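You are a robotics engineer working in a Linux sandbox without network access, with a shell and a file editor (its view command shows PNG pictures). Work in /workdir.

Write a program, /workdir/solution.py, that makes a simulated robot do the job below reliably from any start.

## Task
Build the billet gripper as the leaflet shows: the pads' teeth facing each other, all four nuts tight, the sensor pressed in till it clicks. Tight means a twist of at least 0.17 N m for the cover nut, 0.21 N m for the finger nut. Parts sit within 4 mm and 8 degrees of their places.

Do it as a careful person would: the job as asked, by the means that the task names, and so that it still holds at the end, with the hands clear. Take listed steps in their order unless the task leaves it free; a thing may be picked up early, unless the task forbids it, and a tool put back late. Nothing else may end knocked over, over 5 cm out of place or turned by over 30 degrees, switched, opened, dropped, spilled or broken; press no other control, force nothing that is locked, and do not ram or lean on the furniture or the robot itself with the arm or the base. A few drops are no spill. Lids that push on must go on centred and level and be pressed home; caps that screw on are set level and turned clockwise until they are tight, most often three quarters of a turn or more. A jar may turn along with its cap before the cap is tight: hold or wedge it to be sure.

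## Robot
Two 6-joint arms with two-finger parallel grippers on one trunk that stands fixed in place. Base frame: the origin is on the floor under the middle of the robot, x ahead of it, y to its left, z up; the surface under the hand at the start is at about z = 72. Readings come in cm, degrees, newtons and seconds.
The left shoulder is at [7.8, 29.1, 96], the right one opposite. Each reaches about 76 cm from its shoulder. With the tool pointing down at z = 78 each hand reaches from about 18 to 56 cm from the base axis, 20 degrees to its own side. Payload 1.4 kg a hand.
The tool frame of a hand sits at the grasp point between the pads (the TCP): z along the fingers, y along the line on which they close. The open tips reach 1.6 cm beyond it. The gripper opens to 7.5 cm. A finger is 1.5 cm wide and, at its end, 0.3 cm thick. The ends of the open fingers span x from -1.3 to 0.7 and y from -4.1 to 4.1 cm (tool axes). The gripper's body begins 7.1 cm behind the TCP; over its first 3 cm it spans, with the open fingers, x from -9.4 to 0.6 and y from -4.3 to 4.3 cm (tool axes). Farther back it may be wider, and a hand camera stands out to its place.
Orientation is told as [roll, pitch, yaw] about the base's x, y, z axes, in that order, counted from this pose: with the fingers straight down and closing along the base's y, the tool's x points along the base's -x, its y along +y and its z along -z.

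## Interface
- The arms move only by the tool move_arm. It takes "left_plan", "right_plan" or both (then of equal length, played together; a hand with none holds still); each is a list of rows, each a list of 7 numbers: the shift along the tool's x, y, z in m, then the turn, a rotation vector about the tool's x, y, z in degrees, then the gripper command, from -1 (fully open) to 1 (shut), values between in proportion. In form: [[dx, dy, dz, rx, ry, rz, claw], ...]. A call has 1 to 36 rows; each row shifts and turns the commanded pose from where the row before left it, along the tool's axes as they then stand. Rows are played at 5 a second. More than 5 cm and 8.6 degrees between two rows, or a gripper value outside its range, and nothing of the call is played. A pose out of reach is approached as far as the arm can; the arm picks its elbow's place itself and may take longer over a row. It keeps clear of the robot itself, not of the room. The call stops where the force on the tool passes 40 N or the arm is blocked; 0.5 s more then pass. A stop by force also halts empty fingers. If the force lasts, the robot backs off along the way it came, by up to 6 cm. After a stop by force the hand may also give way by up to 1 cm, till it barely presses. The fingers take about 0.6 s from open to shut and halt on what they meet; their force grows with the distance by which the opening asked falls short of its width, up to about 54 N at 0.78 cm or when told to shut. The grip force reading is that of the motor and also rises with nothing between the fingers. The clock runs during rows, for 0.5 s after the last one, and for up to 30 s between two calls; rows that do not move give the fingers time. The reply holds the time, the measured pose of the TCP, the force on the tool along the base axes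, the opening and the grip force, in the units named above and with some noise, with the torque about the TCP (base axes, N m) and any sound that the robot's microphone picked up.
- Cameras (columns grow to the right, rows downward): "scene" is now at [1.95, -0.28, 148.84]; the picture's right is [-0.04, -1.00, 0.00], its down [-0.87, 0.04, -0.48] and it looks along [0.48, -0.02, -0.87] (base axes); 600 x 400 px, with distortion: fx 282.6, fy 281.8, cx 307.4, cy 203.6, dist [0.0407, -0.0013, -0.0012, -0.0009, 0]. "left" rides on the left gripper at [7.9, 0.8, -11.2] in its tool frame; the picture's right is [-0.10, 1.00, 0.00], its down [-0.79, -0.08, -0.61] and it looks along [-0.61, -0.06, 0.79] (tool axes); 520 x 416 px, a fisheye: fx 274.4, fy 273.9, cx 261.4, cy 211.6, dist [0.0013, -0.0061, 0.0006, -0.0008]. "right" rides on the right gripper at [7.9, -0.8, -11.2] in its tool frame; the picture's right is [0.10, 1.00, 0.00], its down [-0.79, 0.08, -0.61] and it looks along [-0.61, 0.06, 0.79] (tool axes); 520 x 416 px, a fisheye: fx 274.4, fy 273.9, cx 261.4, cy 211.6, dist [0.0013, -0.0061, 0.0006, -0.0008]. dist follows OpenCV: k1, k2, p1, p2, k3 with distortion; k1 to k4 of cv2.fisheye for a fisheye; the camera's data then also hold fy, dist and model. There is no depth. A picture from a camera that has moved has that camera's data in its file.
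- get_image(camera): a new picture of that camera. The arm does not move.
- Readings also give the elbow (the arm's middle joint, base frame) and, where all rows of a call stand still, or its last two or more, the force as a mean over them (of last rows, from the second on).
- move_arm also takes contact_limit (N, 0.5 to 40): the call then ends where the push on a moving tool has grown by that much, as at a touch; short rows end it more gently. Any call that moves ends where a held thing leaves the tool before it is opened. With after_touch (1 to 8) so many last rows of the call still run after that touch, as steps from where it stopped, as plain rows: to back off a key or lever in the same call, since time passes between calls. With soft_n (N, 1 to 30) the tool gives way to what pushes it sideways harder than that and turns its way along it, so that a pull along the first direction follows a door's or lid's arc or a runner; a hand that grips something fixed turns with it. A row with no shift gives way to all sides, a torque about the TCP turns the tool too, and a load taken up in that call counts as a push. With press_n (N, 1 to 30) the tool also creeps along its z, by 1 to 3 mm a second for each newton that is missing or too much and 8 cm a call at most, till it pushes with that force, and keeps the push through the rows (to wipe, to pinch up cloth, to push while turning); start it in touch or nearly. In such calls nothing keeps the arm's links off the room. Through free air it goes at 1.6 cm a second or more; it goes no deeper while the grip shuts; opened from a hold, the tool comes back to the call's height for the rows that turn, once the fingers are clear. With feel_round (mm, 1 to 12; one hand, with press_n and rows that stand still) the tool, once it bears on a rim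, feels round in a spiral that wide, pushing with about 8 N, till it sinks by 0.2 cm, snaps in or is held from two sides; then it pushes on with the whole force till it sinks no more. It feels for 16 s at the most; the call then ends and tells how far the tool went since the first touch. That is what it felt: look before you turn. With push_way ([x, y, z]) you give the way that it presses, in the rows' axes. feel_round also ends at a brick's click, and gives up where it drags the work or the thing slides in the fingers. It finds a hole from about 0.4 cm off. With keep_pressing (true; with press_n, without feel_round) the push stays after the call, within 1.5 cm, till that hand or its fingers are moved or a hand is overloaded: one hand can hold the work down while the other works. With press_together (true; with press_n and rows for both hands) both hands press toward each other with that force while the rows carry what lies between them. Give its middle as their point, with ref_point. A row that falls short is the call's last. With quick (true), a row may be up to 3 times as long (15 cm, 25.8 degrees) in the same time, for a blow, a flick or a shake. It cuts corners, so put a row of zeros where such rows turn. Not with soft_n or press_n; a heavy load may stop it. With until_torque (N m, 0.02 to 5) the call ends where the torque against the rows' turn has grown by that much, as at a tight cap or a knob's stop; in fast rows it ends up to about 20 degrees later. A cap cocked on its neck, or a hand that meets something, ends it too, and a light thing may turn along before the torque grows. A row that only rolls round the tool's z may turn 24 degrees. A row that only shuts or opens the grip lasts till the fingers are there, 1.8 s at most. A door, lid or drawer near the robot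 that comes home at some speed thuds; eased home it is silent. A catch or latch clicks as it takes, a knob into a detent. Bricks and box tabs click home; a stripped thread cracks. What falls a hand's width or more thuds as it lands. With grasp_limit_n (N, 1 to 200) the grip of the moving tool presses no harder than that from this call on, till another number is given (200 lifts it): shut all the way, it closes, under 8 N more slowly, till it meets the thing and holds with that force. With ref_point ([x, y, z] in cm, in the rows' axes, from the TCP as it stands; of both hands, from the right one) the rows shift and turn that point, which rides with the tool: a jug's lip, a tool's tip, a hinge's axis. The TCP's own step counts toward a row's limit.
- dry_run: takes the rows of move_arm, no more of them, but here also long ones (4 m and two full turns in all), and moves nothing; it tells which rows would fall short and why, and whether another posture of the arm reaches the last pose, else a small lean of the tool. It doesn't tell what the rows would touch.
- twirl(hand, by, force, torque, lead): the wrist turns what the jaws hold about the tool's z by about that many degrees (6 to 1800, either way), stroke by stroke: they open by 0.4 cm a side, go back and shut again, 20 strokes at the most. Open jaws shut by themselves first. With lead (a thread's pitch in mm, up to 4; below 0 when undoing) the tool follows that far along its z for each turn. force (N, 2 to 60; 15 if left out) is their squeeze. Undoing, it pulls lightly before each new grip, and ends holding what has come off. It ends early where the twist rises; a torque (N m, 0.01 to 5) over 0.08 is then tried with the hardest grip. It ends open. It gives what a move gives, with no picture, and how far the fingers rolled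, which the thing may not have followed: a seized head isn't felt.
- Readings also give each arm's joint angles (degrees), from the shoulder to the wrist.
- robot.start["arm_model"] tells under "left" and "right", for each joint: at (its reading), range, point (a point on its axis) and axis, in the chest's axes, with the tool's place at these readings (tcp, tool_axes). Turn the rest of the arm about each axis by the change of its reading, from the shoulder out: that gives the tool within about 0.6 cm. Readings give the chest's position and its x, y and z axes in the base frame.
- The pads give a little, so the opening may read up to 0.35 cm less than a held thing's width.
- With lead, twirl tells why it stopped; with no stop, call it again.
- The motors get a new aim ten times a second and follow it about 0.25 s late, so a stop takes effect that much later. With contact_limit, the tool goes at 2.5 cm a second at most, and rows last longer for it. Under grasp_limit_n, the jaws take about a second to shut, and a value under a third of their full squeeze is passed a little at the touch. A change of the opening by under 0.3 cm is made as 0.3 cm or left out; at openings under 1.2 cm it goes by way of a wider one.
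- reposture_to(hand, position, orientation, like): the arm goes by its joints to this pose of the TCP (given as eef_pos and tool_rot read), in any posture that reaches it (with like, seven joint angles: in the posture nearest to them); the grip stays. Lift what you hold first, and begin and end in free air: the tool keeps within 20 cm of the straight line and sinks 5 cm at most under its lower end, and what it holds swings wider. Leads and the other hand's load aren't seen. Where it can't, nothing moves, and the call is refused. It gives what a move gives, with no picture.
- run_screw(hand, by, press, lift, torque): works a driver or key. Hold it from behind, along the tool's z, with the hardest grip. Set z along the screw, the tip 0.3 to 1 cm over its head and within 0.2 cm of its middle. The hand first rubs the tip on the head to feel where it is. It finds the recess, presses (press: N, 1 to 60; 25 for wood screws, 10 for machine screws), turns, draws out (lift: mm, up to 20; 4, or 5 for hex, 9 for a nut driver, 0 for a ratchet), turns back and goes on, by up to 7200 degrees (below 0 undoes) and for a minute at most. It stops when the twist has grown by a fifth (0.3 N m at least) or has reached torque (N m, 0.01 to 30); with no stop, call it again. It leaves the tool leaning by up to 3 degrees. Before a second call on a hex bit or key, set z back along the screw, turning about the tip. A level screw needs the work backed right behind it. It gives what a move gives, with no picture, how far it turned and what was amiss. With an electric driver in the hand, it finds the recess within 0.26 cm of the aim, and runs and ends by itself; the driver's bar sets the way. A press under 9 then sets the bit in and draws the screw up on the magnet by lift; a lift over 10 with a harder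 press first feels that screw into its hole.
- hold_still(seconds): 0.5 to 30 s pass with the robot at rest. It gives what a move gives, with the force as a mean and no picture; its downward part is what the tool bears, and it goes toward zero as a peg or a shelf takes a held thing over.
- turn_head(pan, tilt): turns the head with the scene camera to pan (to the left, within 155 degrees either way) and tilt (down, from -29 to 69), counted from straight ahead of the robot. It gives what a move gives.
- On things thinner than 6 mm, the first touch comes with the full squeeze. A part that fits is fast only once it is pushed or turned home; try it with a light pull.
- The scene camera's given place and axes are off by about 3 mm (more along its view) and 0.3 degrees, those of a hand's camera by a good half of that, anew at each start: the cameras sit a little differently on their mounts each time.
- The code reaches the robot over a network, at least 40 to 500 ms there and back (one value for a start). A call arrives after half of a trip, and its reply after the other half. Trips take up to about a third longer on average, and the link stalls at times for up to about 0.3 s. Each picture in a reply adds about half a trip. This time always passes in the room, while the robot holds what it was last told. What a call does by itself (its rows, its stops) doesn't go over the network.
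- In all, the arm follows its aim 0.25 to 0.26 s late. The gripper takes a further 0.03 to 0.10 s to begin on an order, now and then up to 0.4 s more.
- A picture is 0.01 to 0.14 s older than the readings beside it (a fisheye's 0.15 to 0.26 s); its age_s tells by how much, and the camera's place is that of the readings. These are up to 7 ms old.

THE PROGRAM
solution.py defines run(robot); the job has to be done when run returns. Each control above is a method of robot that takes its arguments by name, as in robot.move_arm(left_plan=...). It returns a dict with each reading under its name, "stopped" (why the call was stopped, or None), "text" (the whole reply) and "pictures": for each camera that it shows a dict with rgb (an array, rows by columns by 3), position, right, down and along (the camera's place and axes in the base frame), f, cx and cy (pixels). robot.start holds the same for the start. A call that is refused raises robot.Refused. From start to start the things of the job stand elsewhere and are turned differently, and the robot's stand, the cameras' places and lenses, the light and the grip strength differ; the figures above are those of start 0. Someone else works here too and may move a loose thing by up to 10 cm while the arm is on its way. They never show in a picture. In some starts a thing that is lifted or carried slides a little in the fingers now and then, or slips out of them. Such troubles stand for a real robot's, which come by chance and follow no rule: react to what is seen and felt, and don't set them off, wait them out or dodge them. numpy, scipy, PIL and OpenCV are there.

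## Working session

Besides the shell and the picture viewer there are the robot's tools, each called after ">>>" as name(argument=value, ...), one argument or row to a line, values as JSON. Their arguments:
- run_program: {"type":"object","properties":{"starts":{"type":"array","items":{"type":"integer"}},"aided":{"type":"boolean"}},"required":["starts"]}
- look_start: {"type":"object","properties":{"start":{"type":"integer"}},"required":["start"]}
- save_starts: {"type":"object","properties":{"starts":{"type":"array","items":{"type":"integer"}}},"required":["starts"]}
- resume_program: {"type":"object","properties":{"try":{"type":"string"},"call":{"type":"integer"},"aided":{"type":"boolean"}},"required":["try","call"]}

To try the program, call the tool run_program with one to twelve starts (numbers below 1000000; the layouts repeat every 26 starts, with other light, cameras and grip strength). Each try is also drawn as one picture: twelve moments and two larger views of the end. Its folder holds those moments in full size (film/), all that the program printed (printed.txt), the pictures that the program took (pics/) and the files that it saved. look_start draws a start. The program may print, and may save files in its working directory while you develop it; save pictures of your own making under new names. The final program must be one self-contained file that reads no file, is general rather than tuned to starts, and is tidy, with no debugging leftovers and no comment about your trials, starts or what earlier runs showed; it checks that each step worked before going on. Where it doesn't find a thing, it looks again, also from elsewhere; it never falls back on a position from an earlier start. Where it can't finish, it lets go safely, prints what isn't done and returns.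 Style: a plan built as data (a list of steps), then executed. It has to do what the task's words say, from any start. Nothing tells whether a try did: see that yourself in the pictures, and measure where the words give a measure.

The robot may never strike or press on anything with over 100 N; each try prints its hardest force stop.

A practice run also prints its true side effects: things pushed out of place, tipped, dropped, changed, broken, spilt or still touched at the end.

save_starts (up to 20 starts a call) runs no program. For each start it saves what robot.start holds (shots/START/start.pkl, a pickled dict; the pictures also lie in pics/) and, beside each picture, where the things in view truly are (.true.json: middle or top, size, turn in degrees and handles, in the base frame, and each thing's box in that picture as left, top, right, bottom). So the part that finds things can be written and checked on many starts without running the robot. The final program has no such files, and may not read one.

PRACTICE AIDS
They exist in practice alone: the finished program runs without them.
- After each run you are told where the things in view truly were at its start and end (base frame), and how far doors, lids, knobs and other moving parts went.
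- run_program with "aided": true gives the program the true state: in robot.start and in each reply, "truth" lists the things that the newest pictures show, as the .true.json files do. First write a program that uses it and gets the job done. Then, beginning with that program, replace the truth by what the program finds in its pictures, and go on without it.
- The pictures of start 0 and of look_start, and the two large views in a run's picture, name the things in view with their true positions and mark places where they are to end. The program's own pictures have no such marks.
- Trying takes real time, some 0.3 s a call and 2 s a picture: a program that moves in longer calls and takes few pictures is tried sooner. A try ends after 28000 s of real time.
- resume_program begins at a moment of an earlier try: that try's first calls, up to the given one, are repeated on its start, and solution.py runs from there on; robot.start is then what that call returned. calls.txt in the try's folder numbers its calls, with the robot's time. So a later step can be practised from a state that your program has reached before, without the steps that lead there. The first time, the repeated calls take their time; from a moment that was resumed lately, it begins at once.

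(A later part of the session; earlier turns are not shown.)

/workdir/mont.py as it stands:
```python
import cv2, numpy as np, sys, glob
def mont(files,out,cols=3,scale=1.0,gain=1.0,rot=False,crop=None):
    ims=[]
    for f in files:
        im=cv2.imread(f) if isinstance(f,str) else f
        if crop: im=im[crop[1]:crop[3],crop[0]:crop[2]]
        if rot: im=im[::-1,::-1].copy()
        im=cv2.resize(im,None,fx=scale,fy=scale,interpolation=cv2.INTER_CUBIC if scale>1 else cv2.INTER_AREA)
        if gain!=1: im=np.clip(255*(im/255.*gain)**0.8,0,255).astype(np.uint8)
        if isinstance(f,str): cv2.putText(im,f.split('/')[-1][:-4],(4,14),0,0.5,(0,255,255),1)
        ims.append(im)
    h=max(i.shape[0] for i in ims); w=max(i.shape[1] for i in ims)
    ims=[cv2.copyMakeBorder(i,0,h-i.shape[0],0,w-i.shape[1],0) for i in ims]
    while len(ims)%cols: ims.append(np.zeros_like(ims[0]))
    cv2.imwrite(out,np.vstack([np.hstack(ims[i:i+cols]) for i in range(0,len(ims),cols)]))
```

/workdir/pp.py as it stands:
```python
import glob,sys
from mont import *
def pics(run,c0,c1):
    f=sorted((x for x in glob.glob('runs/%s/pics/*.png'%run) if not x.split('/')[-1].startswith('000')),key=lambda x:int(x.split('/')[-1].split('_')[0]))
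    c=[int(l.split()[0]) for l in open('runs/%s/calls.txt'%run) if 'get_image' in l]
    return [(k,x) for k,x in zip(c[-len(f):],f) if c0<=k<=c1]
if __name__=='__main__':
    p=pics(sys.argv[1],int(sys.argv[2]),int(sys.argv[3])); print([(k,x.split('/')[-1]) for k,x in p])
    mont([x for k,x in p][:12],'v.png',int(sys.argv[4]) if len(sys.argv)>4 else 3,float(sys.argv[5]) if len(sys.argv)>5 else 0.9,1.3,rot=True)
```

>>> run_program(
  starts=[68,42,50,51,52,53,54,55,56,57],
  aided=true,
)

```text
start 68: the program ran to its end; ended at 2266 s after 1045 calls; force stops 0; side effects: none; picture: runs/070_start68/film.png
truly, at the start (base frame, cm): wedge piston middle [52.3, -17.0, 75.4], turned 143.0 degrees; cover plate middle [75.2, -12.7, 72.5], turned 9.0 degrees; jaw slider middle [17.2, -57.7, 74.8], turned 42.0 degrees; gripper finger middle [64.2, 3.9, 72.8], turned -145.0 degrees; toothed pad middle [41.9, -58.7, 72.8], turned -70.0 degrees; jaw slider middle [59.6, -42.5, 74.8], turned -138.0 degrees; gripper finger middle [59.5, -5.8, 72.8], turned -125.0 degrees; toothed pad middle [21.5, -40.6, 72.8], turned 89.0 degrees; cover nut middle [31.4, -35.2, 72.7], turned -50.0 degrees; finger nut middle [48.3, -53.4, 72.7], turned 92.0 degrees; cover nut middle [41.6, -48.2, 72.7], turned 95.0 degrees; finger nut middle [31.0, -60.8, 72.7], turned 155.0 degrees; jaw sensor middle [34.4, -41.6, 72.8], turned -115.0 degrees
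truly, at the end (base frame, cm): wedge piston middle [52.9, -33.0, 78.2], turned 128.0 degrees; cover plate middle [52.9, -33.1, 79.1], turned 45.0 degrees; gripper finger middle [47.4, -33.0, 80.4], turned -136.0 degrees; toothed pad middle [49.9, -25.2, 80.9], turned -137.0 degrees; jaw slider middle [50.1, -35.8, 79.4], turned -136.0 degrees; gripper finger middle [52.7, -27.5, 80.4], turned -136.0 degrees; toothed pad middle [45.0, -30.1, 80.9], turned 44.0 degrees; cover nut middle [46.8, -39.2, 80.3], turned 10.0 degrees; finger nut middle [50.1, -35.8, 81.9], turned 165.0 degrees; cover nut middle [59.0, -27.0, 80.3], turned 125.0 degrees; finger nut middle [55.5, -30.3, 81.9], turned -143.0 degrees; jaw sensor middle [44.2, -36.0, 78.8], turned 58.0 degrees; short billet middle [5.2, -65.3, 73.6], turned -132.0 degrees; short billet middle [14.4, -74.5, 73.6], turned 43.0 degrees; short billet middle [-0.8, -71.3, 73.6], turned -139.0 degrees; short billet middle [8.4, -80.5, 73.6], turned -137.0 degrees

OFF: left slider [-5.6 -5.5  0.1]; left finger nut [-0.2 -0.   0.1] | cpu 151 real 1309 MB 404

start 42: the program ran to its end; ended at 2206 s after 1055 calls; force stops 0; side effects: none; picture: runs/070_start42/film.png
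truly, at the start (base frame, cm): wedge piston middle [52.3, -17.1, 75.4], turned 143.0 degrees; cover plate middle [75.2, -12.7, 72.5], turned 9.0 degrees; jaw slider middle [17.2, -57.7, 74.8], turned 42.0 degrees; gripper finger middle [64.2, 3.9, 72.8], turned -145.0 degrees; toothed pad middle [41.9, -58.7, 72.8], turned -71.0 degrees; jaw slider middle [59.6, -42.5, 74.8], turned -138.0 degrees; gripper finger middle [59.5, -5.9, 72.8], turned -125.0 degrees; toothed pad middle [21.5, -40.6, 72.8], turned 89.0 degrees; cover nut middle [31.4, -35.3, 72.7], turned -50.0 degrees; finger nut middle [48.3, -53.4, 72.7], turned 92.0 degrees; cover nut middle [41.5, -48.2, 72.7], turned 95.0 degrees; finger nut middle [31.0, -60.8, 72.7], turned 155.0 degrees; jaw sensor middle [34.4, -41.6, 72.8], turned -115.0 degrees; short billet middle [5.2, -65.3, 73.6], turned -132.0 degrees; short billet middle [14.4, -74.5, 73.6], turned 43.0 degrees
truly, at the end (base frame, cm): wedge piston middle [53.0, -33.1, 78.2], turned 129.0 degrees; cover plate middle [53.0, -33.1, 79.1], turned 45.0 degrees; gripper finger middle [47.3, -33.1, 80.4], turned -136.0 degrees; toothed pad middle [50.0, -25.1, 80.9], turned -136.0 degrees; jaw slider middle [50.1, -35.9, 79.4], turned -135.0 degrees; gripper finger middle [52.9, -27.5, 80.4], turned -135.0 degrees; toothed pad middle [45.1, -30.1, 80.9], turned 44.0 degrees; cover nut middle [46.8, -39.2, 80.3], turned 10.0 degrees; finger nut middle [50.1, -35.8, 81.9], turned 144.0 degrees; cover nut middle [59.0, -27.0, 80.3], turned 125.0 degrees; finger nut middle [55.6, -30.3, 81.9], turned -143.0 degrees; jaw sensor middle [44.2, -36.0, 78.8], turned 16.0 degrees; short billet middle [5.2, -65.3, 73.6], turned -132.0 degrees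; short billet middle [14.4, -74.5, 73.6], turned 43.0 degrees; short billet middle [-0.8, -71.3, 73.6], turned -139.0 degrees; short billet middle [8.3, -80.5, 73.6], turned -137.0 degrees

OFF: left slider unseen; right slider unseen; left finger nut [-0.2 -0.   0.1] | cpu 141 real 1285 MB 353

start 50: the program ran to its end; ended at 2108 s after 1129 calls; force stops 0; side effects: none; picture: runs/070_start50/film.png
truly, at the start (base frame, cm): wedge piston middle [27.6, 32.5, 75.4], turned 8.0 degrees; cover plate middle [63.4, 28.0, 72.5], turned 72.0 degrees; jaw slider middle [31.6, 10.3, 74.8], turned 50.0 degrees; gripper finger middle [34.4, 23.7, 72.8], turned -126.0 degrees; toothed pad middle [37.7, -27.5, 72.8], turned -104.0 degrees; jaw slider middle [29.4, -0.9, 74.8], turned 97.0 degrees; gripper finger middle [47.6, 25.2, 72.8], turned 2.0 degrees; toothed pad middle [38.3, -36.8, 72.8], turned 135.0 degrees; cover nut middle [52.6, 21.6, 72.7], turned 68.0 degrees; finger nut middle [28.0, -27.5, 72.7], turned -107.0 degrees; cover nut middle [60.7, 0.4, 72.7], turned -79.0 degrees; finger nut middle [39.7, -6.9, 72.7], turned 129.0 degrees; jaw sensor middle [50.7, -15.3, 72.8], turned 82.0 degrees; short billet middle [39.8, -52.5, 73.6], turned -87.0 degrees; short billet middle [39.8, -61.0, 73.6], turned -94.0 degrees; short billet middle [52.8, -52.5, 73.6], turned 88.0 degrees
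truly, at the end (base frame, cm): wedge piston middle [50.8, 4.0, 78.2], turned -82.0 degrees; cover plate middle [50.8, 4.0, 79.1], turned 90.0 degrees; jaw slider middle [50.7, 7.9, 79.4], turned 90.0 degrees; gripper finger middle [46.8, 7.9, 80.4], turned -91.0 degrees; toothed pad middle [43.0, 7.5, 80.9], turned -91.0 degrees; jaw slider middle [50.7, 0.0, 79.4], turned 90.0 degrees; gripper finger middle [46.8, 0.0, 80.4], turned -91.0 degrees; toothed pad middle [43.1, 0.5, 80.9], turned 88.0 degrees; cover nut middle [50.8, 12.6, 80.3], turned 84.0 degrees; finger nut middle [50.7, 0.0, 81.9], turned -25.0 degrees; cover nut middle [50.8, -4.6, 80.3], turned -40.0 degrees; finger nut middle [50.7, 7.9, 81.9], turned 126.0 degrees; jaw sensor middle [46.7, -4.2, 78.8], turned 106.0 degrees; short billet middle [39.8, -52.5, 73.6], turned -87.0 degrees; short billet middle [39.8, -61.0, 73.6], turned -94.0 degrees; short billet middle [52.8, -52.5, 73.6], turned 88.0 degrees

OFF:  | cpu 115 real 1224 MB 385

start 51: the program ran to its end; ended at 2502 s after 1251 calls; force stops 0; side effects: none; picture: runs/070_start51/film.png
truly, at the start (base frame, cm): wedge piston middle [38.6, 6.0, 75.4], turned 137.0 degrees; cover plate middle [67.2, -5.5, 72.5], turned 70.0 degrees; jaw slider middle [35.0, -32.0, 74.8], turned 30.0 degrees; gripper finger middle [63.1, 15.2, 72.8], turned 105.0 degrees; toothed pad middle [46.8, 4.3, 72.8], turned -132.0 degrees; jaw slider middle [56.0, -19.0, 74.8], turned -13.0 degrees; gripper finger middle [49.9, 18.0, 72.8], turned 114.0 degrees; toothed pad middle [17.9, -34.0, 72.8], turned 92.0 degrees; cover nut middle [17.4, -23.4, 72.7], turned 163.0 degrees; finger nut middle [43.4, -27.4, 72.7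], turned 13.0 degrees; cover nut middle [30.0, -8.4, 72.7], turned 72.0 degrees; finger nut middle [35.7, -5.1, 72.7], turned 39.0 degrees; jaw sensor middle [24.9, -12.1, 72.8], turned 150.0 degrees; leaflet middle [68.7, -29.6, 85.3], turned -135.0 degrees; short billet middle [10.8, -49.7, 73.6], turned 43.0 degrees
truly, at the end (base frame, cm): wedge piston middle [49.4, -8.3, 78.2], turned 122.0 degrees; cover plate middle [49.4, -8.3, 79.1], turned 45.0 degrees; jaw slider middle [46.4, -11.2, 79.4], turned 45.0 degrees; gripper finger middle [43.6, -8.4, 80.4], turned -135.0 degrees; toothed pad middle [46.6, -0.2, 80.9], turned -137.0 degrees; jaw slider middle [52.1, -5.5, 79.4], turned 44.0 degrees; gripper finger middle [49.4, -2.7, 80.4], turned -136.0 degrees; toothed pad middle [41.2, -5.5, 80.9], turned 44.0 degrees; cover nut middle [43.3, -14.4, 80.3], turned -147.0 degrees; finger nut middle [52.1, -5.5, 81.9], turned 52.0 degrees; cover nut middle [55.4, -2.3, 80.3], turned 43.0 degrees; finger nut middle [46.4, -11.2, 81.9], turned 13.0 degrees; jaw sensor middle [40.7, -11.2, 78.8], turned 58.0 degrees; short billet middle [10.8, -49.7, 73.6], turned 43.0 degrees; short billet middle [4.8, -55.7, 73.6], turned -137.0 degrees; short billet middle [1.6, -40.5, 73.6], turned -132.0 degrees

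OFF: right slider [-0.2 -0.1  0.1]; right finger nut [-0.2 -0.1  0.1]; right pad [-0.3 -0.1  0. ] | cpu 172 real 1447 MB 377

start 52: the program ran to its end; ended at 2055 s after 1051 calls; force stops 0; side effects: none; picture: runs/070_start52/film.png
truly, at the start (base frame, cm): wedge piston middle [43.3, 30.2, 75.4], turned 148.0 degrees; cover plate middle [57.0, 30.2, 72.5], turned -58.0 degrees; jaw slider middle [47.1, -27.3, 74.8], turned -29.0 degrees; gripper finger middle [39.0, 17.6, 72.8], turned 94.0 degrees; toothed pad middle [33.6, -4.4, 72.8], turned -162.0 degrees; jaw slider middle [72.5, -29.4, 74.8], turned -133.0 degrees; gripper finger middle [40.1, 24.7, 72.8], turned -99.0 degrees; toothed pad middle [56.7, -36.6, 72.8], turned -154.0 degrees; cover nut middle [62.9, -18.6, 72.7], turned 8.0 degrees; finger nut middle [29.8, -33.5, 72.7], turned 145.0 degrees; cover nut middle [34.5, 11.5, 72.7], turned -35.0 degrees; finger nut middle [35.8, -32.0, 72.7], turned 116.0 degrees; jaw sensor middle [28.8, -19.5, 72.8], turned -141.0 degrees; short billet middle [39.8, -57.5, 73.6], turned -87.0 degrees; short billet middle [39.8, -66.0, 73.6], turned -94.0 degrees; short billet middle [52.8, -57.5, 73.6], turned 88.0 degrees
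truly, at the end (base frame, cm): wedge piston middle [50.7, -1.0, 78.2], turned 119.0 degrees; cover plate middle [50.7, -0.9, 79.1], turned -90.0 degrees; jaw slider middle [50.8, 2.9, 79.4], turned -91.0 degrees; gripper finger middle [46.8, -5.0, 80.4], turned -91.0 degrees; toothed pad middle [43.1, 2.7, 80.9], turned -91.0 degrees; jaw slider middle [50.8, -5.1, 79.4], turned -91.0 degrees; gripper finger middle [46.8, 3.0, 80.4], turned -91.0 degrees; toothed pad middle [43.1, -4.5, 80.9], turned 88.0 degrees; cover nut middle [50.8, -9.6, 80.3], turned 21.0 degrees; finger nut middle [50.7, -5.1, 81.9], turned -144.0 degrees; cover nut middle [50.8, 7.6, 80.3], turned -10.0 degrees; finger nut middle [50.7, 2.9, 81.9], turned 149.0 degrees; jaw sensor middle [46.7, -9.2, 78.8], turned 113.0 degrees; short billet middle [39.8, -57.5, 73.6], turned -87.0 degrees; short billet middle [39.8, -66.0, 73.6], turned -94.0 degrees; short billet middle [52.8, -57.5, 73.6], turned 88.0 degrees

OFF: left slider [ 0.1 -0.2  0.1]; right slider [ 0.1 -0.2  0.1]; right finger nut [ 0.  -0.2  0.1] | cpu 120 real 1190 MB 379

start 53: the program ran to its end; ended at 2096 s after 1128 calls; force stops 0; side effects: none; picture: runs/070_start53/film.png
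truly, at the start (base frame, cm): wedge piston middle [56.5, 19.2, 75.4], turned 70.0 degrees; cover plate middle [68.3, 39.0, 72.5], turned 95.0 degrees; jaw slider middle [30.3, -1.3, 74.8], turned 127.0 degrees; gripper finger middle [39.2, 33.9, 72.8], turned 96.0 degrees; toothed pad middle [57.1, -17.6, 72.8], turned 52.0 degrees; jaw slider middle [35.4, -19.6, 74.8], turned 38.0 degrees; gripper finger middle [40.9, 23.9, 72.8], turned -169.0 degrees; toothed pad middle [54.3, -27.2, 72.8], turned 115.0 degrees; cover nut middle [36.6, 4.2, 72.7], turned 148.0 degrees; finger nut middle [50.9, -14.1, 72.7], turned -34.0 degrees; cover nut middle [41.4, -24.7, 72.7], turned 177.0 degrees; finger nut middle [39.1, -4.4, 72.7], turned 12.0 degrees; jaw sensor middle [37.5, -11.1, 72.8], turned -90.0 degrees
truly, at the end (base frame, cm): wedge piston middle [50.8, 3.9, 78.2], turned 51.0 degrees; cover plate middle [50.8, 4.0, 79.1], turned -90.0 degrees; jaw slider middle [50.8, 8.0, 79.4], turned -89.0 degrees; gripper finger middle [46.8, 0.1, 80.4], turned -91.0 degrees; toothed pad middle [43.2, 0.6, 80.9], turned 88.0 degrees; gripper finger middle [46.8, 8.0, 80.4], turned -89.0 degrees; toothed pad middle [43.1, 7.5, 80.9], turned -91.0 degrees; cover nut middle [50.8, 12.6, 80.3], turned -164.0 degrees; finger nut middle [50.7, 0.0, 81.9], turned -31.0 degrees; cover nut middle [50.8, -4.6, 80.3], turned -156.0 degrees; finger nut middle [50.7, 8.0, 81.9], turned 8.0 degrees; jaw sensor middle [46.7, -4.2, 78.8], turned 107.0 degrees; short billet middle [39.8, -52.5, 73.6], turned -87.0 degrees; short billet middle [39.8, -61.0, 73.6], turned -94.0 degrees; short billet middle [52.8, -52.5, 73.6], turned 88.0 degrees; short billet middle [52.8, -61.0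, 73.6], turned -92.0 degrees
Trouble: the left hand was stopped: stopped in row 6 (left hand): the held thing left the tool; the commanded 
OFF:  | cpu 154 real 1282 MB 398

start 54: the program ran to its end; ended at 2220 s after 1084 calls; force stops 0; side effects: none; picture: runs/070_start54/film.png
truly, at the start (base frame, cm): wedge piston middle [60.2, 24.7, 75.4], turned -122.0 degrees; cover plate middle [39.0, 44.0, 72.5], turned 175.0 degrees; jaw slider middle [61.2, -0.6, 74.8], turned 127.0 degrees; gripper finger middle [36.5, 26.5, 72.8], turned 140.0 degrees; toothed pad middle [51.2, -8.0, 72.8], turned -100.0 degrees; jaw slider middle [38.3, -25.3, 74.8], turned 48.0 degrees; gripper finger middle [56.8, 37.0, 72.8], turned 106.0 degrees; toothed pad middle [58.5, -28.3, 72.8], turned -116.0 degrees; cover nut middle [62.4, 12.1, 72.7], turned 141.0 degrees; finger nut middle [35.1, -14.8, 72.7], turned 116.0 degrees; cover nut middle [37.7, 17.7, 72.7], turned 149.0 degrees; finger nut middle [40.3, 0.6, 72.7], turned -36.0 degrees; jaw sensor middle [44.0, -14.4, 72.8], turned -147.0 degrees; short billet middle [39.8, -47.5, 73.6], turned -87.0 degrees; short billet middle [39.8, -56.0, 73.6], turned -94.0 degrees; short billet middle [52.8, -47.5, 73.6], turned 88.0 degrees
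truly, at the end (base frame, cm): wedge piston middle [50.9, 9.0, 78.2], turned -148.0 degrees; cover plate middle [50.9, 9.0, 79.1], turned 90.0 degrees; gripper finger middle [46.9, 13.0, 80.4], turned -90.0 degrees; toothed pad middle [43.2, 12.6, 80.9], turned -91.0 degrees; jaw slider middle [50.8, 13.0, 79.4], turned 90.0 degrees; gripper finger middle [46.8, 5.1, 80.4], turned -89.0 degrees; toothed pad middle [43.1, 5.5, 80.9], turned 91.0 degrees; cover nut middle [50.8, 0.4, 80.3], turned 166.0 degrees; finger nut middle [50.7, 13.0, 81.9], turned -161.0 degrees; cover nut middle [50.8, 17.6, 80.3], turned -155.0 degrees; finger nut middle [50.7, 5.2, 81.9], turned -48.0 degrees; jaw sensor middle [46.7, 0.8, 78.8], turned 106.0 degrees; short billet middle [39.8, -56.0, 73.6], turned -94.0 degrees; short billet middle [39.8, -47.5, 73.6], turned -87.0 degrees; short billet middle [52.8, -56.0, 73.6], turned -92.0 degrees; short billet middle [52.8, -47.5, 73.6], turned 88.0 degrees

OFF: right slider [-0.1  8.   0.1]; left finger nut [-0.2  0.   0.1]; right finger nut [-0.2  0.2  0.1] | cpu 126 real 1274 MB 379

start 55: the program ran to its end; ended at 3349 s after 1580 calls; force stops 0; side effects: none; picture: runs/070_start55/film.png
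truly, at the start (base frame, cm): wedge piston middle [45.3, 18.2, 75.4], turned 107.0 degrees; cover plate middle [57.9, 32.5, 72.5], turned -64.0 degrees; jaw slider middle [71.9, -1.2, 74.8], turned 99.0 degrees; gripper finger middle [37.8, 22.4, 72.8], turned -34.0 degrees; toothed pad middle [64.5, -33.0, 72.8], turned -13.0 degrees; jaw slider middle [70.6, -16.5, 74.8], turned 92.0 degrees; gripper finger middle [67.5, 13.3, 72.8], turned 31.0 degrees; toothed pad middle [55.2, -13.2, 72.8], turned 101.0 degrees; cover nut middle [38.1, 2.1, 72.7], turned 152.0 degrees; finger nut middle [34.1, -21.4, 72.7], turned -177.0 degrees; cover nut middle [47.7, -17.5, 72.7], turned -34.0 degrees; finger nut middle [44.6, -26.3, 72.7], turned 42.0 degrees; jaw sensor middle [44.6, -2.0, 72.8], turned -144.0 degrees; short billet middle [44.8, -52.5, 73.6], turned -87.0 degrees; short billet middle [44.8, -61.0, 73.6], turned -94.0 degrees; short billet middle [57.8, -52.5, 73.6], turned 88.0 degrees
truly, at the end (base frame, cm): wedge piston middle [55.9, 4.0, 78.2], turned 93.0 degrees; cover plate middle [55.9, 4.0, 79.1], turned -90.0 degrees; gripper finger middle [51.9, 7.7, 80.4], turned -90.0 degrees; toothed pad middle [48.2, 0.5, 80.9], turned 89.0 degrees; jaw slider middle [55.8, 7.7, 79.4], turned 90.0 degrees; gripper finger middle [51.8, 0.1, 80.4], turned -91.0 degrees; toothed pad middle [48.1, 7.4, 80.9], turned -91.0 degrees; cover nut middle [55.8, 12.6, 80.3], turned 172.0 degrees; finger nut middle [55.7, 7.7, 81.9], turned -136.0 degrees; cover nut middle [55.8, -4.6, 80.3], turned -29.0 degrees; finger nut middle [55.7, 0.1, 81.9], turned 64.0 degrees; jaw sensor middle [51.7, -4.2, 78.8], turned 104.0 degrees; short billet middle [44.8,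 -52.5, 73.6], turned -87.0 degrees; short billet middle [44.8, -61.0, 73.6], turned -94.0 degrees; short billet middle [57.8, -52.5, 73.6], turned 88.0 degrees; short billet middle [57.8, -61.0, 73.6], turned -92.0 degrees

OFF: left slider [-0.1 -0.3  0.1]; left finger [-0.  -0.3  0. ]; left finger nut [-0.2 -0.3  0.1]; right finger nut [-0.2  0.1  0.1]; left pad [-0.1 -0.2  0. ] | cpu 445 real 1931 MB 384

start 56: the program ran to its end; ended at 2546 s after 1290 calls; force stops 1, the hardest at 40 N; side effects: none; picture: runs/070_start56/film.png
truly, at the start (base frame, cm): wedge piston middle [55.6, 17.0, 75.4], turned 119.0 degrees; cover plate middle [46.5, 26.2, 72.5], turned -169.0 degrees; jaw slider middle [45.8, -26.8, 74.8], turned -134.0 degrees; gripper finger middle [66.8, 14.0, 72.8], turned -170.0 degrees; toothed pad middle [44.3, -10.5, 72.8], turned 154.0 degrees; jaw slider middle [43.1, -47.5, 74.8], turned -37.0 degrees; gripper finger middle [33.8, -9.3, 72.8], turned 7.0 degrees; toothed pad middle [71.8, -29.8, 72.8], turned -163.0 degrees; cover nut middle [39.3, -4.8, 72.7], turned 33.0 degrees; finger nut middle [33.1, -21.4, 72.7], turned -70.0 degrees; cover nut middle [54.3, -25.2, 72.7], turned 147.0 degrees; finger nut middle [67.0, -14.5, 72.7], turned -124.0 degrees; jaw sensor middle [39.0, -29.0, 72.8], turned 84.0 degrees; short billet middle [44.8, -62.5, 73.6], turned -87.0 degrees; short billet middle [44.8, -71.0, 73.6], turned -94.0 degrees; short billet middle [57.8, -62.5, 73.6], turned 88.0 degrees
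truly, at the end (base frame, cm): wedge piston middle [55.8, -5.9, 78.2], turned 104.0 degrees; cover plate middle [55.8, -6.1, 79.1], turned -90.0 degrees; jaw slider middle [55.8, -2.0, 79.4], turned -91.0 degrees; gripper finger middle [51.8, -10.0, 80.4], turned -91.0 degrees; toothed pad middle [48.1, -9.5, 80.9], turned 88.0 degrees; gripper finger middle [51.8, -2.0, 80.4], turned -90.0 degrees; toothed pad middle [48.1, -2.4, 80.9], turned -91.0 degrees; cover nut middle [55.8, 2.6, 80.3], turned 38.0 degrees; finger nut middle [55.7, -10.1, 81.9], turned -67.0 degrees; cover nut middle [55.8, -14.6, 80.3], turned 162.0 degrees; finger nut middle [55.7, -2.0, 81.9], turned -116.0 degrees; jaw sensor middle [51.7, -14.2, 78.8], turned 106.0 degrees; short billet middle [44.8, -62.5, 73.6], turned -87.0 degrees; short billet middle [44.8, -71.0, 73.6], turned -94.0 degrees; short billet middle [57.8, -62.5, 73.6], turned 88.0 degrees
Trouble: the left hand was stopped on its way: stopped in row 8 (left hand): the held thing left the tool; the
OFF: piston [0.  0.2 0.1] | cpu 187 real 1451 MB 351

start 57: the program ran to its end; ended at 2120 s after 1122 calls; force stops 0; side effects: none; picture: runs/070_start57/film.png
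truly, at the start (base frame, cm): wedge piston middle [44.1, 23.0, 75.4], turned -108.0 degrees; cover plate middle [58.5, 39.3, 72.5], turned 75.0 degrees; jaw slider middle [39.7, 6.8, 74.8], turned -98.0 degrees; gripper finger middle [45.5, 36.7, 72.8], turned -114.0 degrees; toothed pad middle [42.0, -2.3, 72.8], turned -177.0 degrees; jaw slider middle [70.3, -15.4, 74.8], turned -15.0 degrees; gripper finger middle [35.0, 40.4, 72.8], turned -173.0 degrees; toothed pad middle [41.6, -27.0, 72.8], turned -25.0 degrees; cover nut middle [36.0, 21.4, 72.7], turned -93.0 degrees; finger nut middle [63.2, -4.0, 72.7], turned -171.0 degrees; cover nut middle [47.5, -28.0, 72.7], turned 21.0 degrees; finger nut middle [38.0, -14.9, 72.7], turned -60.0 degrees; jaw sensor middle [45.9, 6.4, 72.8], turned -135.0 degrees; short billet middle [44.8, -42.5, 73.6], turned -87.0 degrees; short billet middle [44.8, -51.0, 73.6], turned -94.0 degrees; short billet middle [57.8, -42.5, 73.6], turned 88.0 degrees
truly, at the end (base frame, cm): wedge piston middle [55.9, 14.0, 78.2], turned -113.0 degrees; cover plate middle [55.9, 14.1, 79.1], turned -90.0 degrees; jaw slider middle [55.8, 17.8, 79.4], turned -90.0 degrees; gripper finger middle [51.9, 17.9, 80.4], turned -91.0 degrees; toothed pad middle [48.2, 17.5, 80.9], turned -92.0 degrees; jaw slider middle [55.8, 10.0, 79.4], turned 90.0 degrees; gripper finger middle [51.9, 10.0, 80.4], turned -91.0 degrees; toothed pad middle [48.2, 10.5, 80.9], turned 89.0 degrees; cover nut middle [55.8, 22.6, 80.3], turned -69.0 degrees; finger nut middle [55.7, 10.0, 81.9], turned 161.0 degrees; cover nut middle [55.8, 5.4, 80.3], turned 36.0 degrees; finger nut middle [55.7, 17.8, 81.9], turned -25.0 degrees; jaw sensor middle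 [51.7, 5.8, 78.8], turned 107.0 degrees; short billet middle [44.8, -51.0, 73.6], turned -94.0 degrees; short billet middle [44.8, -42.5, 73.6], turned -87.0 degrees; short billet middle [57.8, -51.0, 73.6], turned -92.0 degrees

OFF: left slider [-0.1 -0.3  0.1]; left finger nut [-0.2 -0.3  0.1]; right finger nut [-0.2 -0.1  0.1] | cpu 143 real 1301 MB 373
```

```bash
cd /workdir; for s in 55 56 53; do echo "--- $s"; grep -h "Trouble\|== saved\|shove\|relay\|search\|stopped" runs/070_start$s/log.txt | cut -c1-150 | awk '{ if ($1=="==") printf "[%s@%s] ", $3, $6; else print }'; echo; done; sed -n '96,200p' src/2_shapes*
```

```text
--- 55
[0@43] #50 search slider [65.  5. 72.] True [0.68 0.43]
#54 search slider [ 60. -10.  72.] True [0.68 0.43]
#58 search slider [50.  5. 72.] True [0.68 0.43]
#60 search slider [60. 20. 72.] True [0.68 0.43]
#62 search slider [25. 55. 72.] True [0.68 0.43]
#66 search slider [45. -5. 72.] True [0.68 0.43]
#68 search slider [ 70. -10.  72.] True [0.64 0.53]
#72 search slider [45. 15. 72.] True [0.64 0.53]
#74 search slider [75.  5. 72.] True [0.64 0.44]
#76 search slider [70. 20. 72.] True [0.64 0.44]
#78 search slider [35.  5. 72.] True [0.64 0.44]
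#80 search slider [50. 25. 72.] True [0.64 0.44]
#84 search slider [ 50. -20.  72.] True [0.64 0.44]
#86 search slider [ 35. -10.  72.] True [0.64 0.44]
#90 search slider [55. 30. 72.] True [0.64 0.44]
#92 search slider [30. 15. 72.] True [0.64 0.44]
#94 search slider [75. 25. 72.] True [0.64 0.44]
#98 search slider [ 55. -25.  72.] True [0.64 0.44]
#102 search slider [40. 30. 72.] True [0.64 0.44]
#106 search slider [ 80. -15.  72.] True [0.71 0.44]
#110 search slider [60. 35. 72.] True [0.71 0.44]
#114 search slider [ 70. -25.  72.] True [0.67 0.44]
#116 search slider [ 40. -25.  72.] True [0.67 0.44 0.45]
#120 search slider [65. 40. 72.] True [0.67 0.44 0.45]
#124 search slider [ 20. -20.  72.] True [0.67 0.44 0.45]
#128 search slider [80. 35. 72.] True [0.67 0.44 0.45]
#130 search slider [40. 40. 72.] True [0.67 0.44 0.45 0.55]
#132 carry sensor left 7.95 relay Grip(point=(0, 0, 3.3), across=0, width=1.42, cost=0, skew=0, short=0, endwise=False) 14.01 14.0
[1@194] [2@251] #263 search slider [ 70. -15.  72.] True [0.53]
#267 search slider [65.  0. 72.] True [0.45]
#271 search slider [ 80. -20.  72.] True [0.45]
#273 search slider [ 55. -10.  72.] True [0.45]
#275 search slider [ 60. -25.  72.] True [0.45]
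#279 search slider [65. 15. 72.] True [0.45]
#283 search slider [ 70. -30.  72.] True [0.45]
#287 search slider [50.  5. 72.] True [0.45]
#289 search slider [25. 55. 72.] True [0.45]
#291 search slider [45. 15. 72.] True [0.45]
#295 search slider [ 90. -10.  72.] True [0.45]
#297 search slider [40. -5. 72.] True [0.45]
#301 search slider [55. 25. 72.] True [0.45]
#303 search slider [75. 15. 72.] True [0.45]
#305 search slider [30.  5. 72.] True [0.45]
#307 search slider [60. 30. 72.] True [0.45]
#309 search slider [35. 20. 72.] True [0.45]
#311 search slider [40. 25. 72.] True [0.45]
#315 search slider [ 45. -20.  72.] True [0.45]
#319 search slider [45. 30. 72.] True [0.45 0.46]
#323 search slider [ 35. -15.  72.] True [0.45 0.46]
#327 search slider [75. 30. 72.] True [0.45 0.46]
#331 search slider [ 50. -30.  72.] True [0.45 0.46]
#335 search slider [65. 40. 72.] True [0.45]
#339 search slider [ 20. -20.  72.] True [0.45]
#343 search slider [45. 40. 72.] True [0.45]
#345 search slider [80. 35. 72.] True [0.45]
#349 search slider [ 35. -30.  72.] True [0.45]
#353 search slider [30. 35. 72.] True [0.45]
#357 search slider [ 85. -35.  72.] True [0.45]
#359 search slider [ 20. -30.  72.] True [0.45]
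#363 search slider [70. 45. 72.] True [0.45]
#365 search slider [30. 45. 72.] True [0.45]
#369 search slider [ 60. -40.  72.] True [0.45]
#371 search slider [ 20. -45.  72.] True [0.45]
#375 search slider [55. 50. 72.] True [0.45]
#377 search slider [45. 50. 72.] True [0.45 0.51]
#381 search slider [ 35. -40.  72.] True [0.45 0.51]
#385 search slider [90. 45. 72.] True [0.45 0.51]
#396 search slider [55. 40. 72.] True [0.54]
#398 search slider [60. 35. 72.] True [0.54]
#400 search slider [65.  5. 72.] True [0.42]
#402 search slider [45. 40. 72.] True [0.42]
#404 search slider [45. 30. 72.] True [0.42]
#408 search slider [65. -5. 72.] True [0.54]
#412 search slider [60. 50. 72.] True [0.54]
#414 search slider [65. 30. 72.] True [0.54]
#416 search slider [55. 20. 72.] True [0.54]
#418 search slider [50.  5. 72.] True [0.54]
#422 search slider [50. -5. 72.] True [0.54]
#426 search slider [25. 55. 72.] True [0.54]
#428 search slider [70. 45. 72.] True [0.54]
#430 search slider [40. 50. 72.] True [0.54]
#432 search slider [35. 40. 72.] True [0.54]
#434 search slider [70. 25. 72.] True [0.54]
#436 search slider [75.  5. 72.] True [0.53]
#438 search slider [40. 15. 72.] True [0.53]
#440 search slider [35.  0. 72.] True [0.53]
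#444 search slider [ 45. -15.  72.] True [0.53]
#446 search slider [ 75. -10.  72.] True [0.51]
#448 search slider [ 60. -20.  72.] True [0.51]
#452 search slider [30. 15. 72.] True [0.51]
#456 search slider [ 35. -15.  72.] True [0.51]
#458 search slider [ 50. -25.  72.] True [0.51]
#460 search slider [ 70. -25.  72.] True [0.51]
#464 search slider [30. 25. 72.] True [0.51]
#466 search slider [80. 30. 72.] True [0.51]
#470 search slider [ 35. -25.  72.] True [0.51]
#472 search slider [ 90. -10.  72.] True [0.51]
#474 search slider [ 20. -20.  72.] True [0.51]
#476 search slider [ 55. -35.  72.] True [0.51 0.5 ]
#478 search slider [ 85. -25.  72.] True [0.51 0.5 ]
#480 search slider [ 75. -35.  72.] True [0.51]
#482 search slider [ 35. -35.  72.] True [0.51 0.55]
#484 search slider [ 60. -40.  72.] True [0.51 0.55]
#486 search slider [ 20. -45.  72.] True [0.51 0.55]
#488 search slider [ 45. -40.  72.] True [0.51]
#492 search slider [90. 40. 72.] True [0.51]
#494 search slider [80. 50. 72.] True [0.51]
#498 search slider [ 90. -40.  72.] True [0.51]
#500 carry slider right 10.94 relay Grip(point=(0, 0, 5.2), across=120, width=0.72, cost=2, skew=0, short=None, endwise=False) 65.0 65.0
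[3@568] [4@609] [5@757] [6@932] [7@967] #972 carry finger left 7.56 relay Grip(point=(0, 3.96, 0.95), across=90, width=2.78, cost=0, skew=0, short=0, endwise=False) 40.0 40.0
[8@1032] [9@1187] [10@1391] #1395 carry pad right 2.9 relay Grip(point=(0, 0, 1.0), across=90, width=3.0, cost=0, skew=0, short=0, endwise=False) 20.02 20.0
[11@1459] #1464 carry pad right 3.53 relay Grip(point=(-0.2, 0, 1.0), across=0, width=3.4, cost=0.3, skew=0, short=0, endwise=False) 30.01 30.0
[12@1516] [13@1577] 
--- 56
[0@41] #52 carry finger nut right 4.04 relay Grip(point=(0, 0, 1.05), across=0, width=3.2, cost=0, skew=0, short=0, endwise=False) 40.0 40.0
[1@117] [2@160] [3@215] #220 carry cover left 8.6 relay Grip(point=(0, 0, 0.9), across=0, width=5.6, cost=0.0, skew=0, short=0, endwise=False) 10.08 10.0
   #230 move_arm: ['stopped in row 8 (left hand): the held thing left the tool; the commanded pose is now the measured one']
Trouble: the left hand was stopped on its way: stopped in row 8 (left hand): the held thing left the tool; the commanded pose is now the measured one.
[t232@232] [4@278] [5@500] [6@656] [7@688] #693 carry finger left 6.02 relay Grip(point=(0, 0.2, 0.95), across=90, width=2.16, cost=0, skew=0, short=None, endwise=False) 35.02 35.0
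[8@748] [9@961] [10@1114] #1116 carry pad right 6.02 relay Grip(point=(-0.2, 0, 1.0), across=0, width=3.4, cost=0.3, skew=0, short=0, endwise=False) 50.01 50.0
   #1122 move_arm: ['stopped in row 3 (right hand): the force on the tool passed its limit at 40 N (the readings are from after the stop); the command
[11@1168] #1173 carry pad right 6.96 relay Grip(point=(0, 0, 1.0), across=41, width=4.45, cost=3.0, skew=0, short=None, endwise=False) 35.0 35.0
[12@1223] [13@1287] 
--- 53
[0@44] [1@82] [2@127] [3@168] #173 carry cover left 12.51 relay Grip(point=(0, 0, 1.2), across=90, width=4.58, cost=6, skew=0, short=0.8, endwise=False) 40.05 40.0
   #206 move_arm: ['stopped in row 6 (left hand): the held thing left the tool; the commanded pose is now the measured one']
Trouble: the left hand was stopped: stopped in row 6 (left hand): the held thing left the tool; the commanded pose is now the measured one.
[t208@208] [4@249] [5@362] [6@511] [7@553] #558 carry finger left 3.73 relay Grip(point=(0, 0.2, 0.95), across=90, width=2.16, cost=0, skew=0, short=None, endwise=False) 9.98 10.0
[8@610] [9@754] [10@922] #926 carry pad right 2.81 relay Grip(point=(0, 0, 1.0), across=90, width=3.0, cost=0, skew=0, short=0, endwise=False) 15.01 15.0
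[11@1001] [12@1045] #1050 carry sensor left 9.71 relay Grip(point=(0, 0, 3.3), across=0, width=1.42, cost=0, skew=0, short=0, endwise=False) 19.01 19.0
[13@1125] 
    def hides(self, points, eye, grow=-0.015):
        """Which points the solids cover, seen from the eye."""
        hidden = np.zeros(len(points), bool)
        for solid in self.solids:
            normals = solid.planes[:, :3].T
            rate = (eye - points) @ normals
            t = (grow - solid.planes[:, 3] - points @ normals) / np.where(np.abs(rate) < 1e-9, 1e-9, rate)
            hidden |= np.where(rate < 0, t, 0).max(1) < np.where(rate >= 0, t, 1).min(1)
        return hidden


PLATE = np.array([5.5, 12, 0.58])
DECK = 7.6


def housing_shape():
    """x points to the back, y to the left; the label and the sensor's bracket are at the front."""
    s = Shape(0.3)
    foot, top = (square(-1, 1, -1, 1, z) * PLATE for z in (0, 1))
    s.solid('teal', foot, top)
    s.loop(foot, -1)
    s.loop(top, 1)
    s.solid('metal', circle(0, 0, 4.1, 0.58), circle(0, 0, 4.1, 1.92))
    s.box('metal', -2.81, 2.81, -10, 10, 1.92, 6.46)
    s.window(square(-1.3, 1.3, -6.55, 6.55, 6.46), 'dark')
    s.loop(np.array([(-2.83, 2.99, 2.72), (-2.83, 9.05, 2.72), (-2.83, 9.05, 4.45), (-2.83, 2.99, 4.45)]))
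    s.box('metal', -5.19, -2.81, -9.41, -7.02, 3.92, 5.84)
    s.hole(-4.09, -8.22, 0.63, 5.84)
    for y in (8.62, -8.62):
        s.rod('metal', 0.25, 6.46, 8.55, y=y, rims='top')
    return s


def block_shape():
    s = Shape(0.2)
    s.box('white', -1.8, 1.8, -2.2, 2.2, 0, 2.15)
    s.hole(0, 0, 0.66, 2.15)
    return s


def piston_shape():
    s = Shape()
    s.rod('yellow', 1.25, 0, 1.5)
    s.rod('yellow', 1.25, 1.5, 3.5, taper=0.675, rims='')
    s.rod('yellow', 0.575, 3.5, 6.62, rims='')
    s.rod('yellow', 0.575, 6.62, 6.8, taper=0.1, rims='top')
    return s


def slider_shape():
    s = Shape()
    s.box('grey', -2.45, 2.45, -1.25, 1.25, 0, 1.85)
    s.box('grey', -1.37, 1.37, -1.05, 1.05, 1.85, 3.05)
    s.box('grey', -0.77, 0.77, -0.77, 0.77, 3.05, 4.35)
    s.rod('grey', 0.36, 4.35, 5.6, rims='top')
    return s


def cover_shape():
    s = Shape(0.25)
    s.box('grey', -10, 10, -2.8, 2.8, 0, 1)
    s.hole(0, 0, 0.69, 1)
    for side in (1, -1):
        s.hole(side * 8.61, 0, 0.36, 1)
        s.window(square(side * 3.95 - 1.66, side * 3.95 + 1.66, -1.19, 1.19, 1))
    return s


def finger_shape():
    s = Shape(0.2)
    s.box('blue', -1.39, 1.39, 2.41, 5.55, 0, 1.5)
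    s.window(square(-0.86, 0.86, 3.1, 4.82, 1.5))
    s.loop(square(-0.86, 0.86, 3.1, 4.82, 0))
    s.box('blue', -1.08, 1.08, -1.72, 2.41, 0, 1.45)
    s.box('blue', -1.08, 1.08, -5.55, -1.72, 0, 0.55)
    for y in (-2.74, -4.65):
        s.rod('grey', 0.23, 0.55, 1.7, y=y, rims='top')
    return s


def pad_shape():
    """The teeth face along x."""
    s = Shape()
    s.box('orange', -1.5, 1.18, -1.7, 1.7, 0, 1.6)
    for y in (0.955, -0.955):
        s.hole(-0.41, y, 0.28, 1.6)
        s.ring(-0.41, y, 0.28, 0)
    s.solid('dark', square(1.18, 1.5, -1.7, 1.7, 0), square(1.18, 1.5, -1.7, 1.7, 1.55))
    return s


def nut_shape(colour, r, height, bore):
    s = Shape()
    s.rod(colour, r, 0.38, height)
    s.hole(0, 0, bore, height)
    s.rod(colour, 0.735 * r, 0, 0.38, rims='foot')
    s.ring(0, 0, bore, 0)
    return s


def sensor_shape():
    """z runs from the end that goes into the bracket to the metal tip."""
    s = Shape(0.12)
    s.rod('green', 0.58, 0.05, 1.78)
    s.rod('grey', 0.83, 1.78, 2.15)
```

```bash
cd /workdir && python - <<'E'
from pp import *
p=dict(pics('070_start55',0,600))
sel=[k for k in (48,50,68,261,263,267,408,500,377,396,482,498) if k in p]; print(sel)
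mont([p[k] for k in sel],'v.png',4,0.8,1.3,rot=True)
E
grep -n "^#2[5-6][0-9] \|^#3[89][0-9] \|#39[0-9] \|#50[0-9] " runs/070_start55/log.txt | cut -c1-130 | head -20
```

```text
[50, 68, 261, 263, 267, 408, 500, 377, 396, 482, 498]
89:#263 search slider [ 70. -15.  72.] True [0.53]
90:#267 search slider [65.  0. 72.] True [0.45]
126:#381 search slider [ 35. -40.  72.] True [0.45 0.51]
127:#385 search slider [90. 45. 72.] True [0.45 0.51]
128:#387 carry slider none
129:#396 search slider [55. 40. 72.] True [0.54]
130:#398 search slider [60. 35. 72.] True [0.54]
170:#500 carry slider right 10.94 relay Grip(point=(0, 0, 5.2), across=120, width=0.72, cost=2, skew=0, short=None, endwise=False)
171:  #502 r sees slider q0.55 n268 blur 2.0 surprise 2.1
172:  #505 r sees slider q0.54 n271 blur 1.7 surprise 1.6
173:#509 pick miss [-0.15  0.11 -0.03  0.51  0.2   1.13]
```

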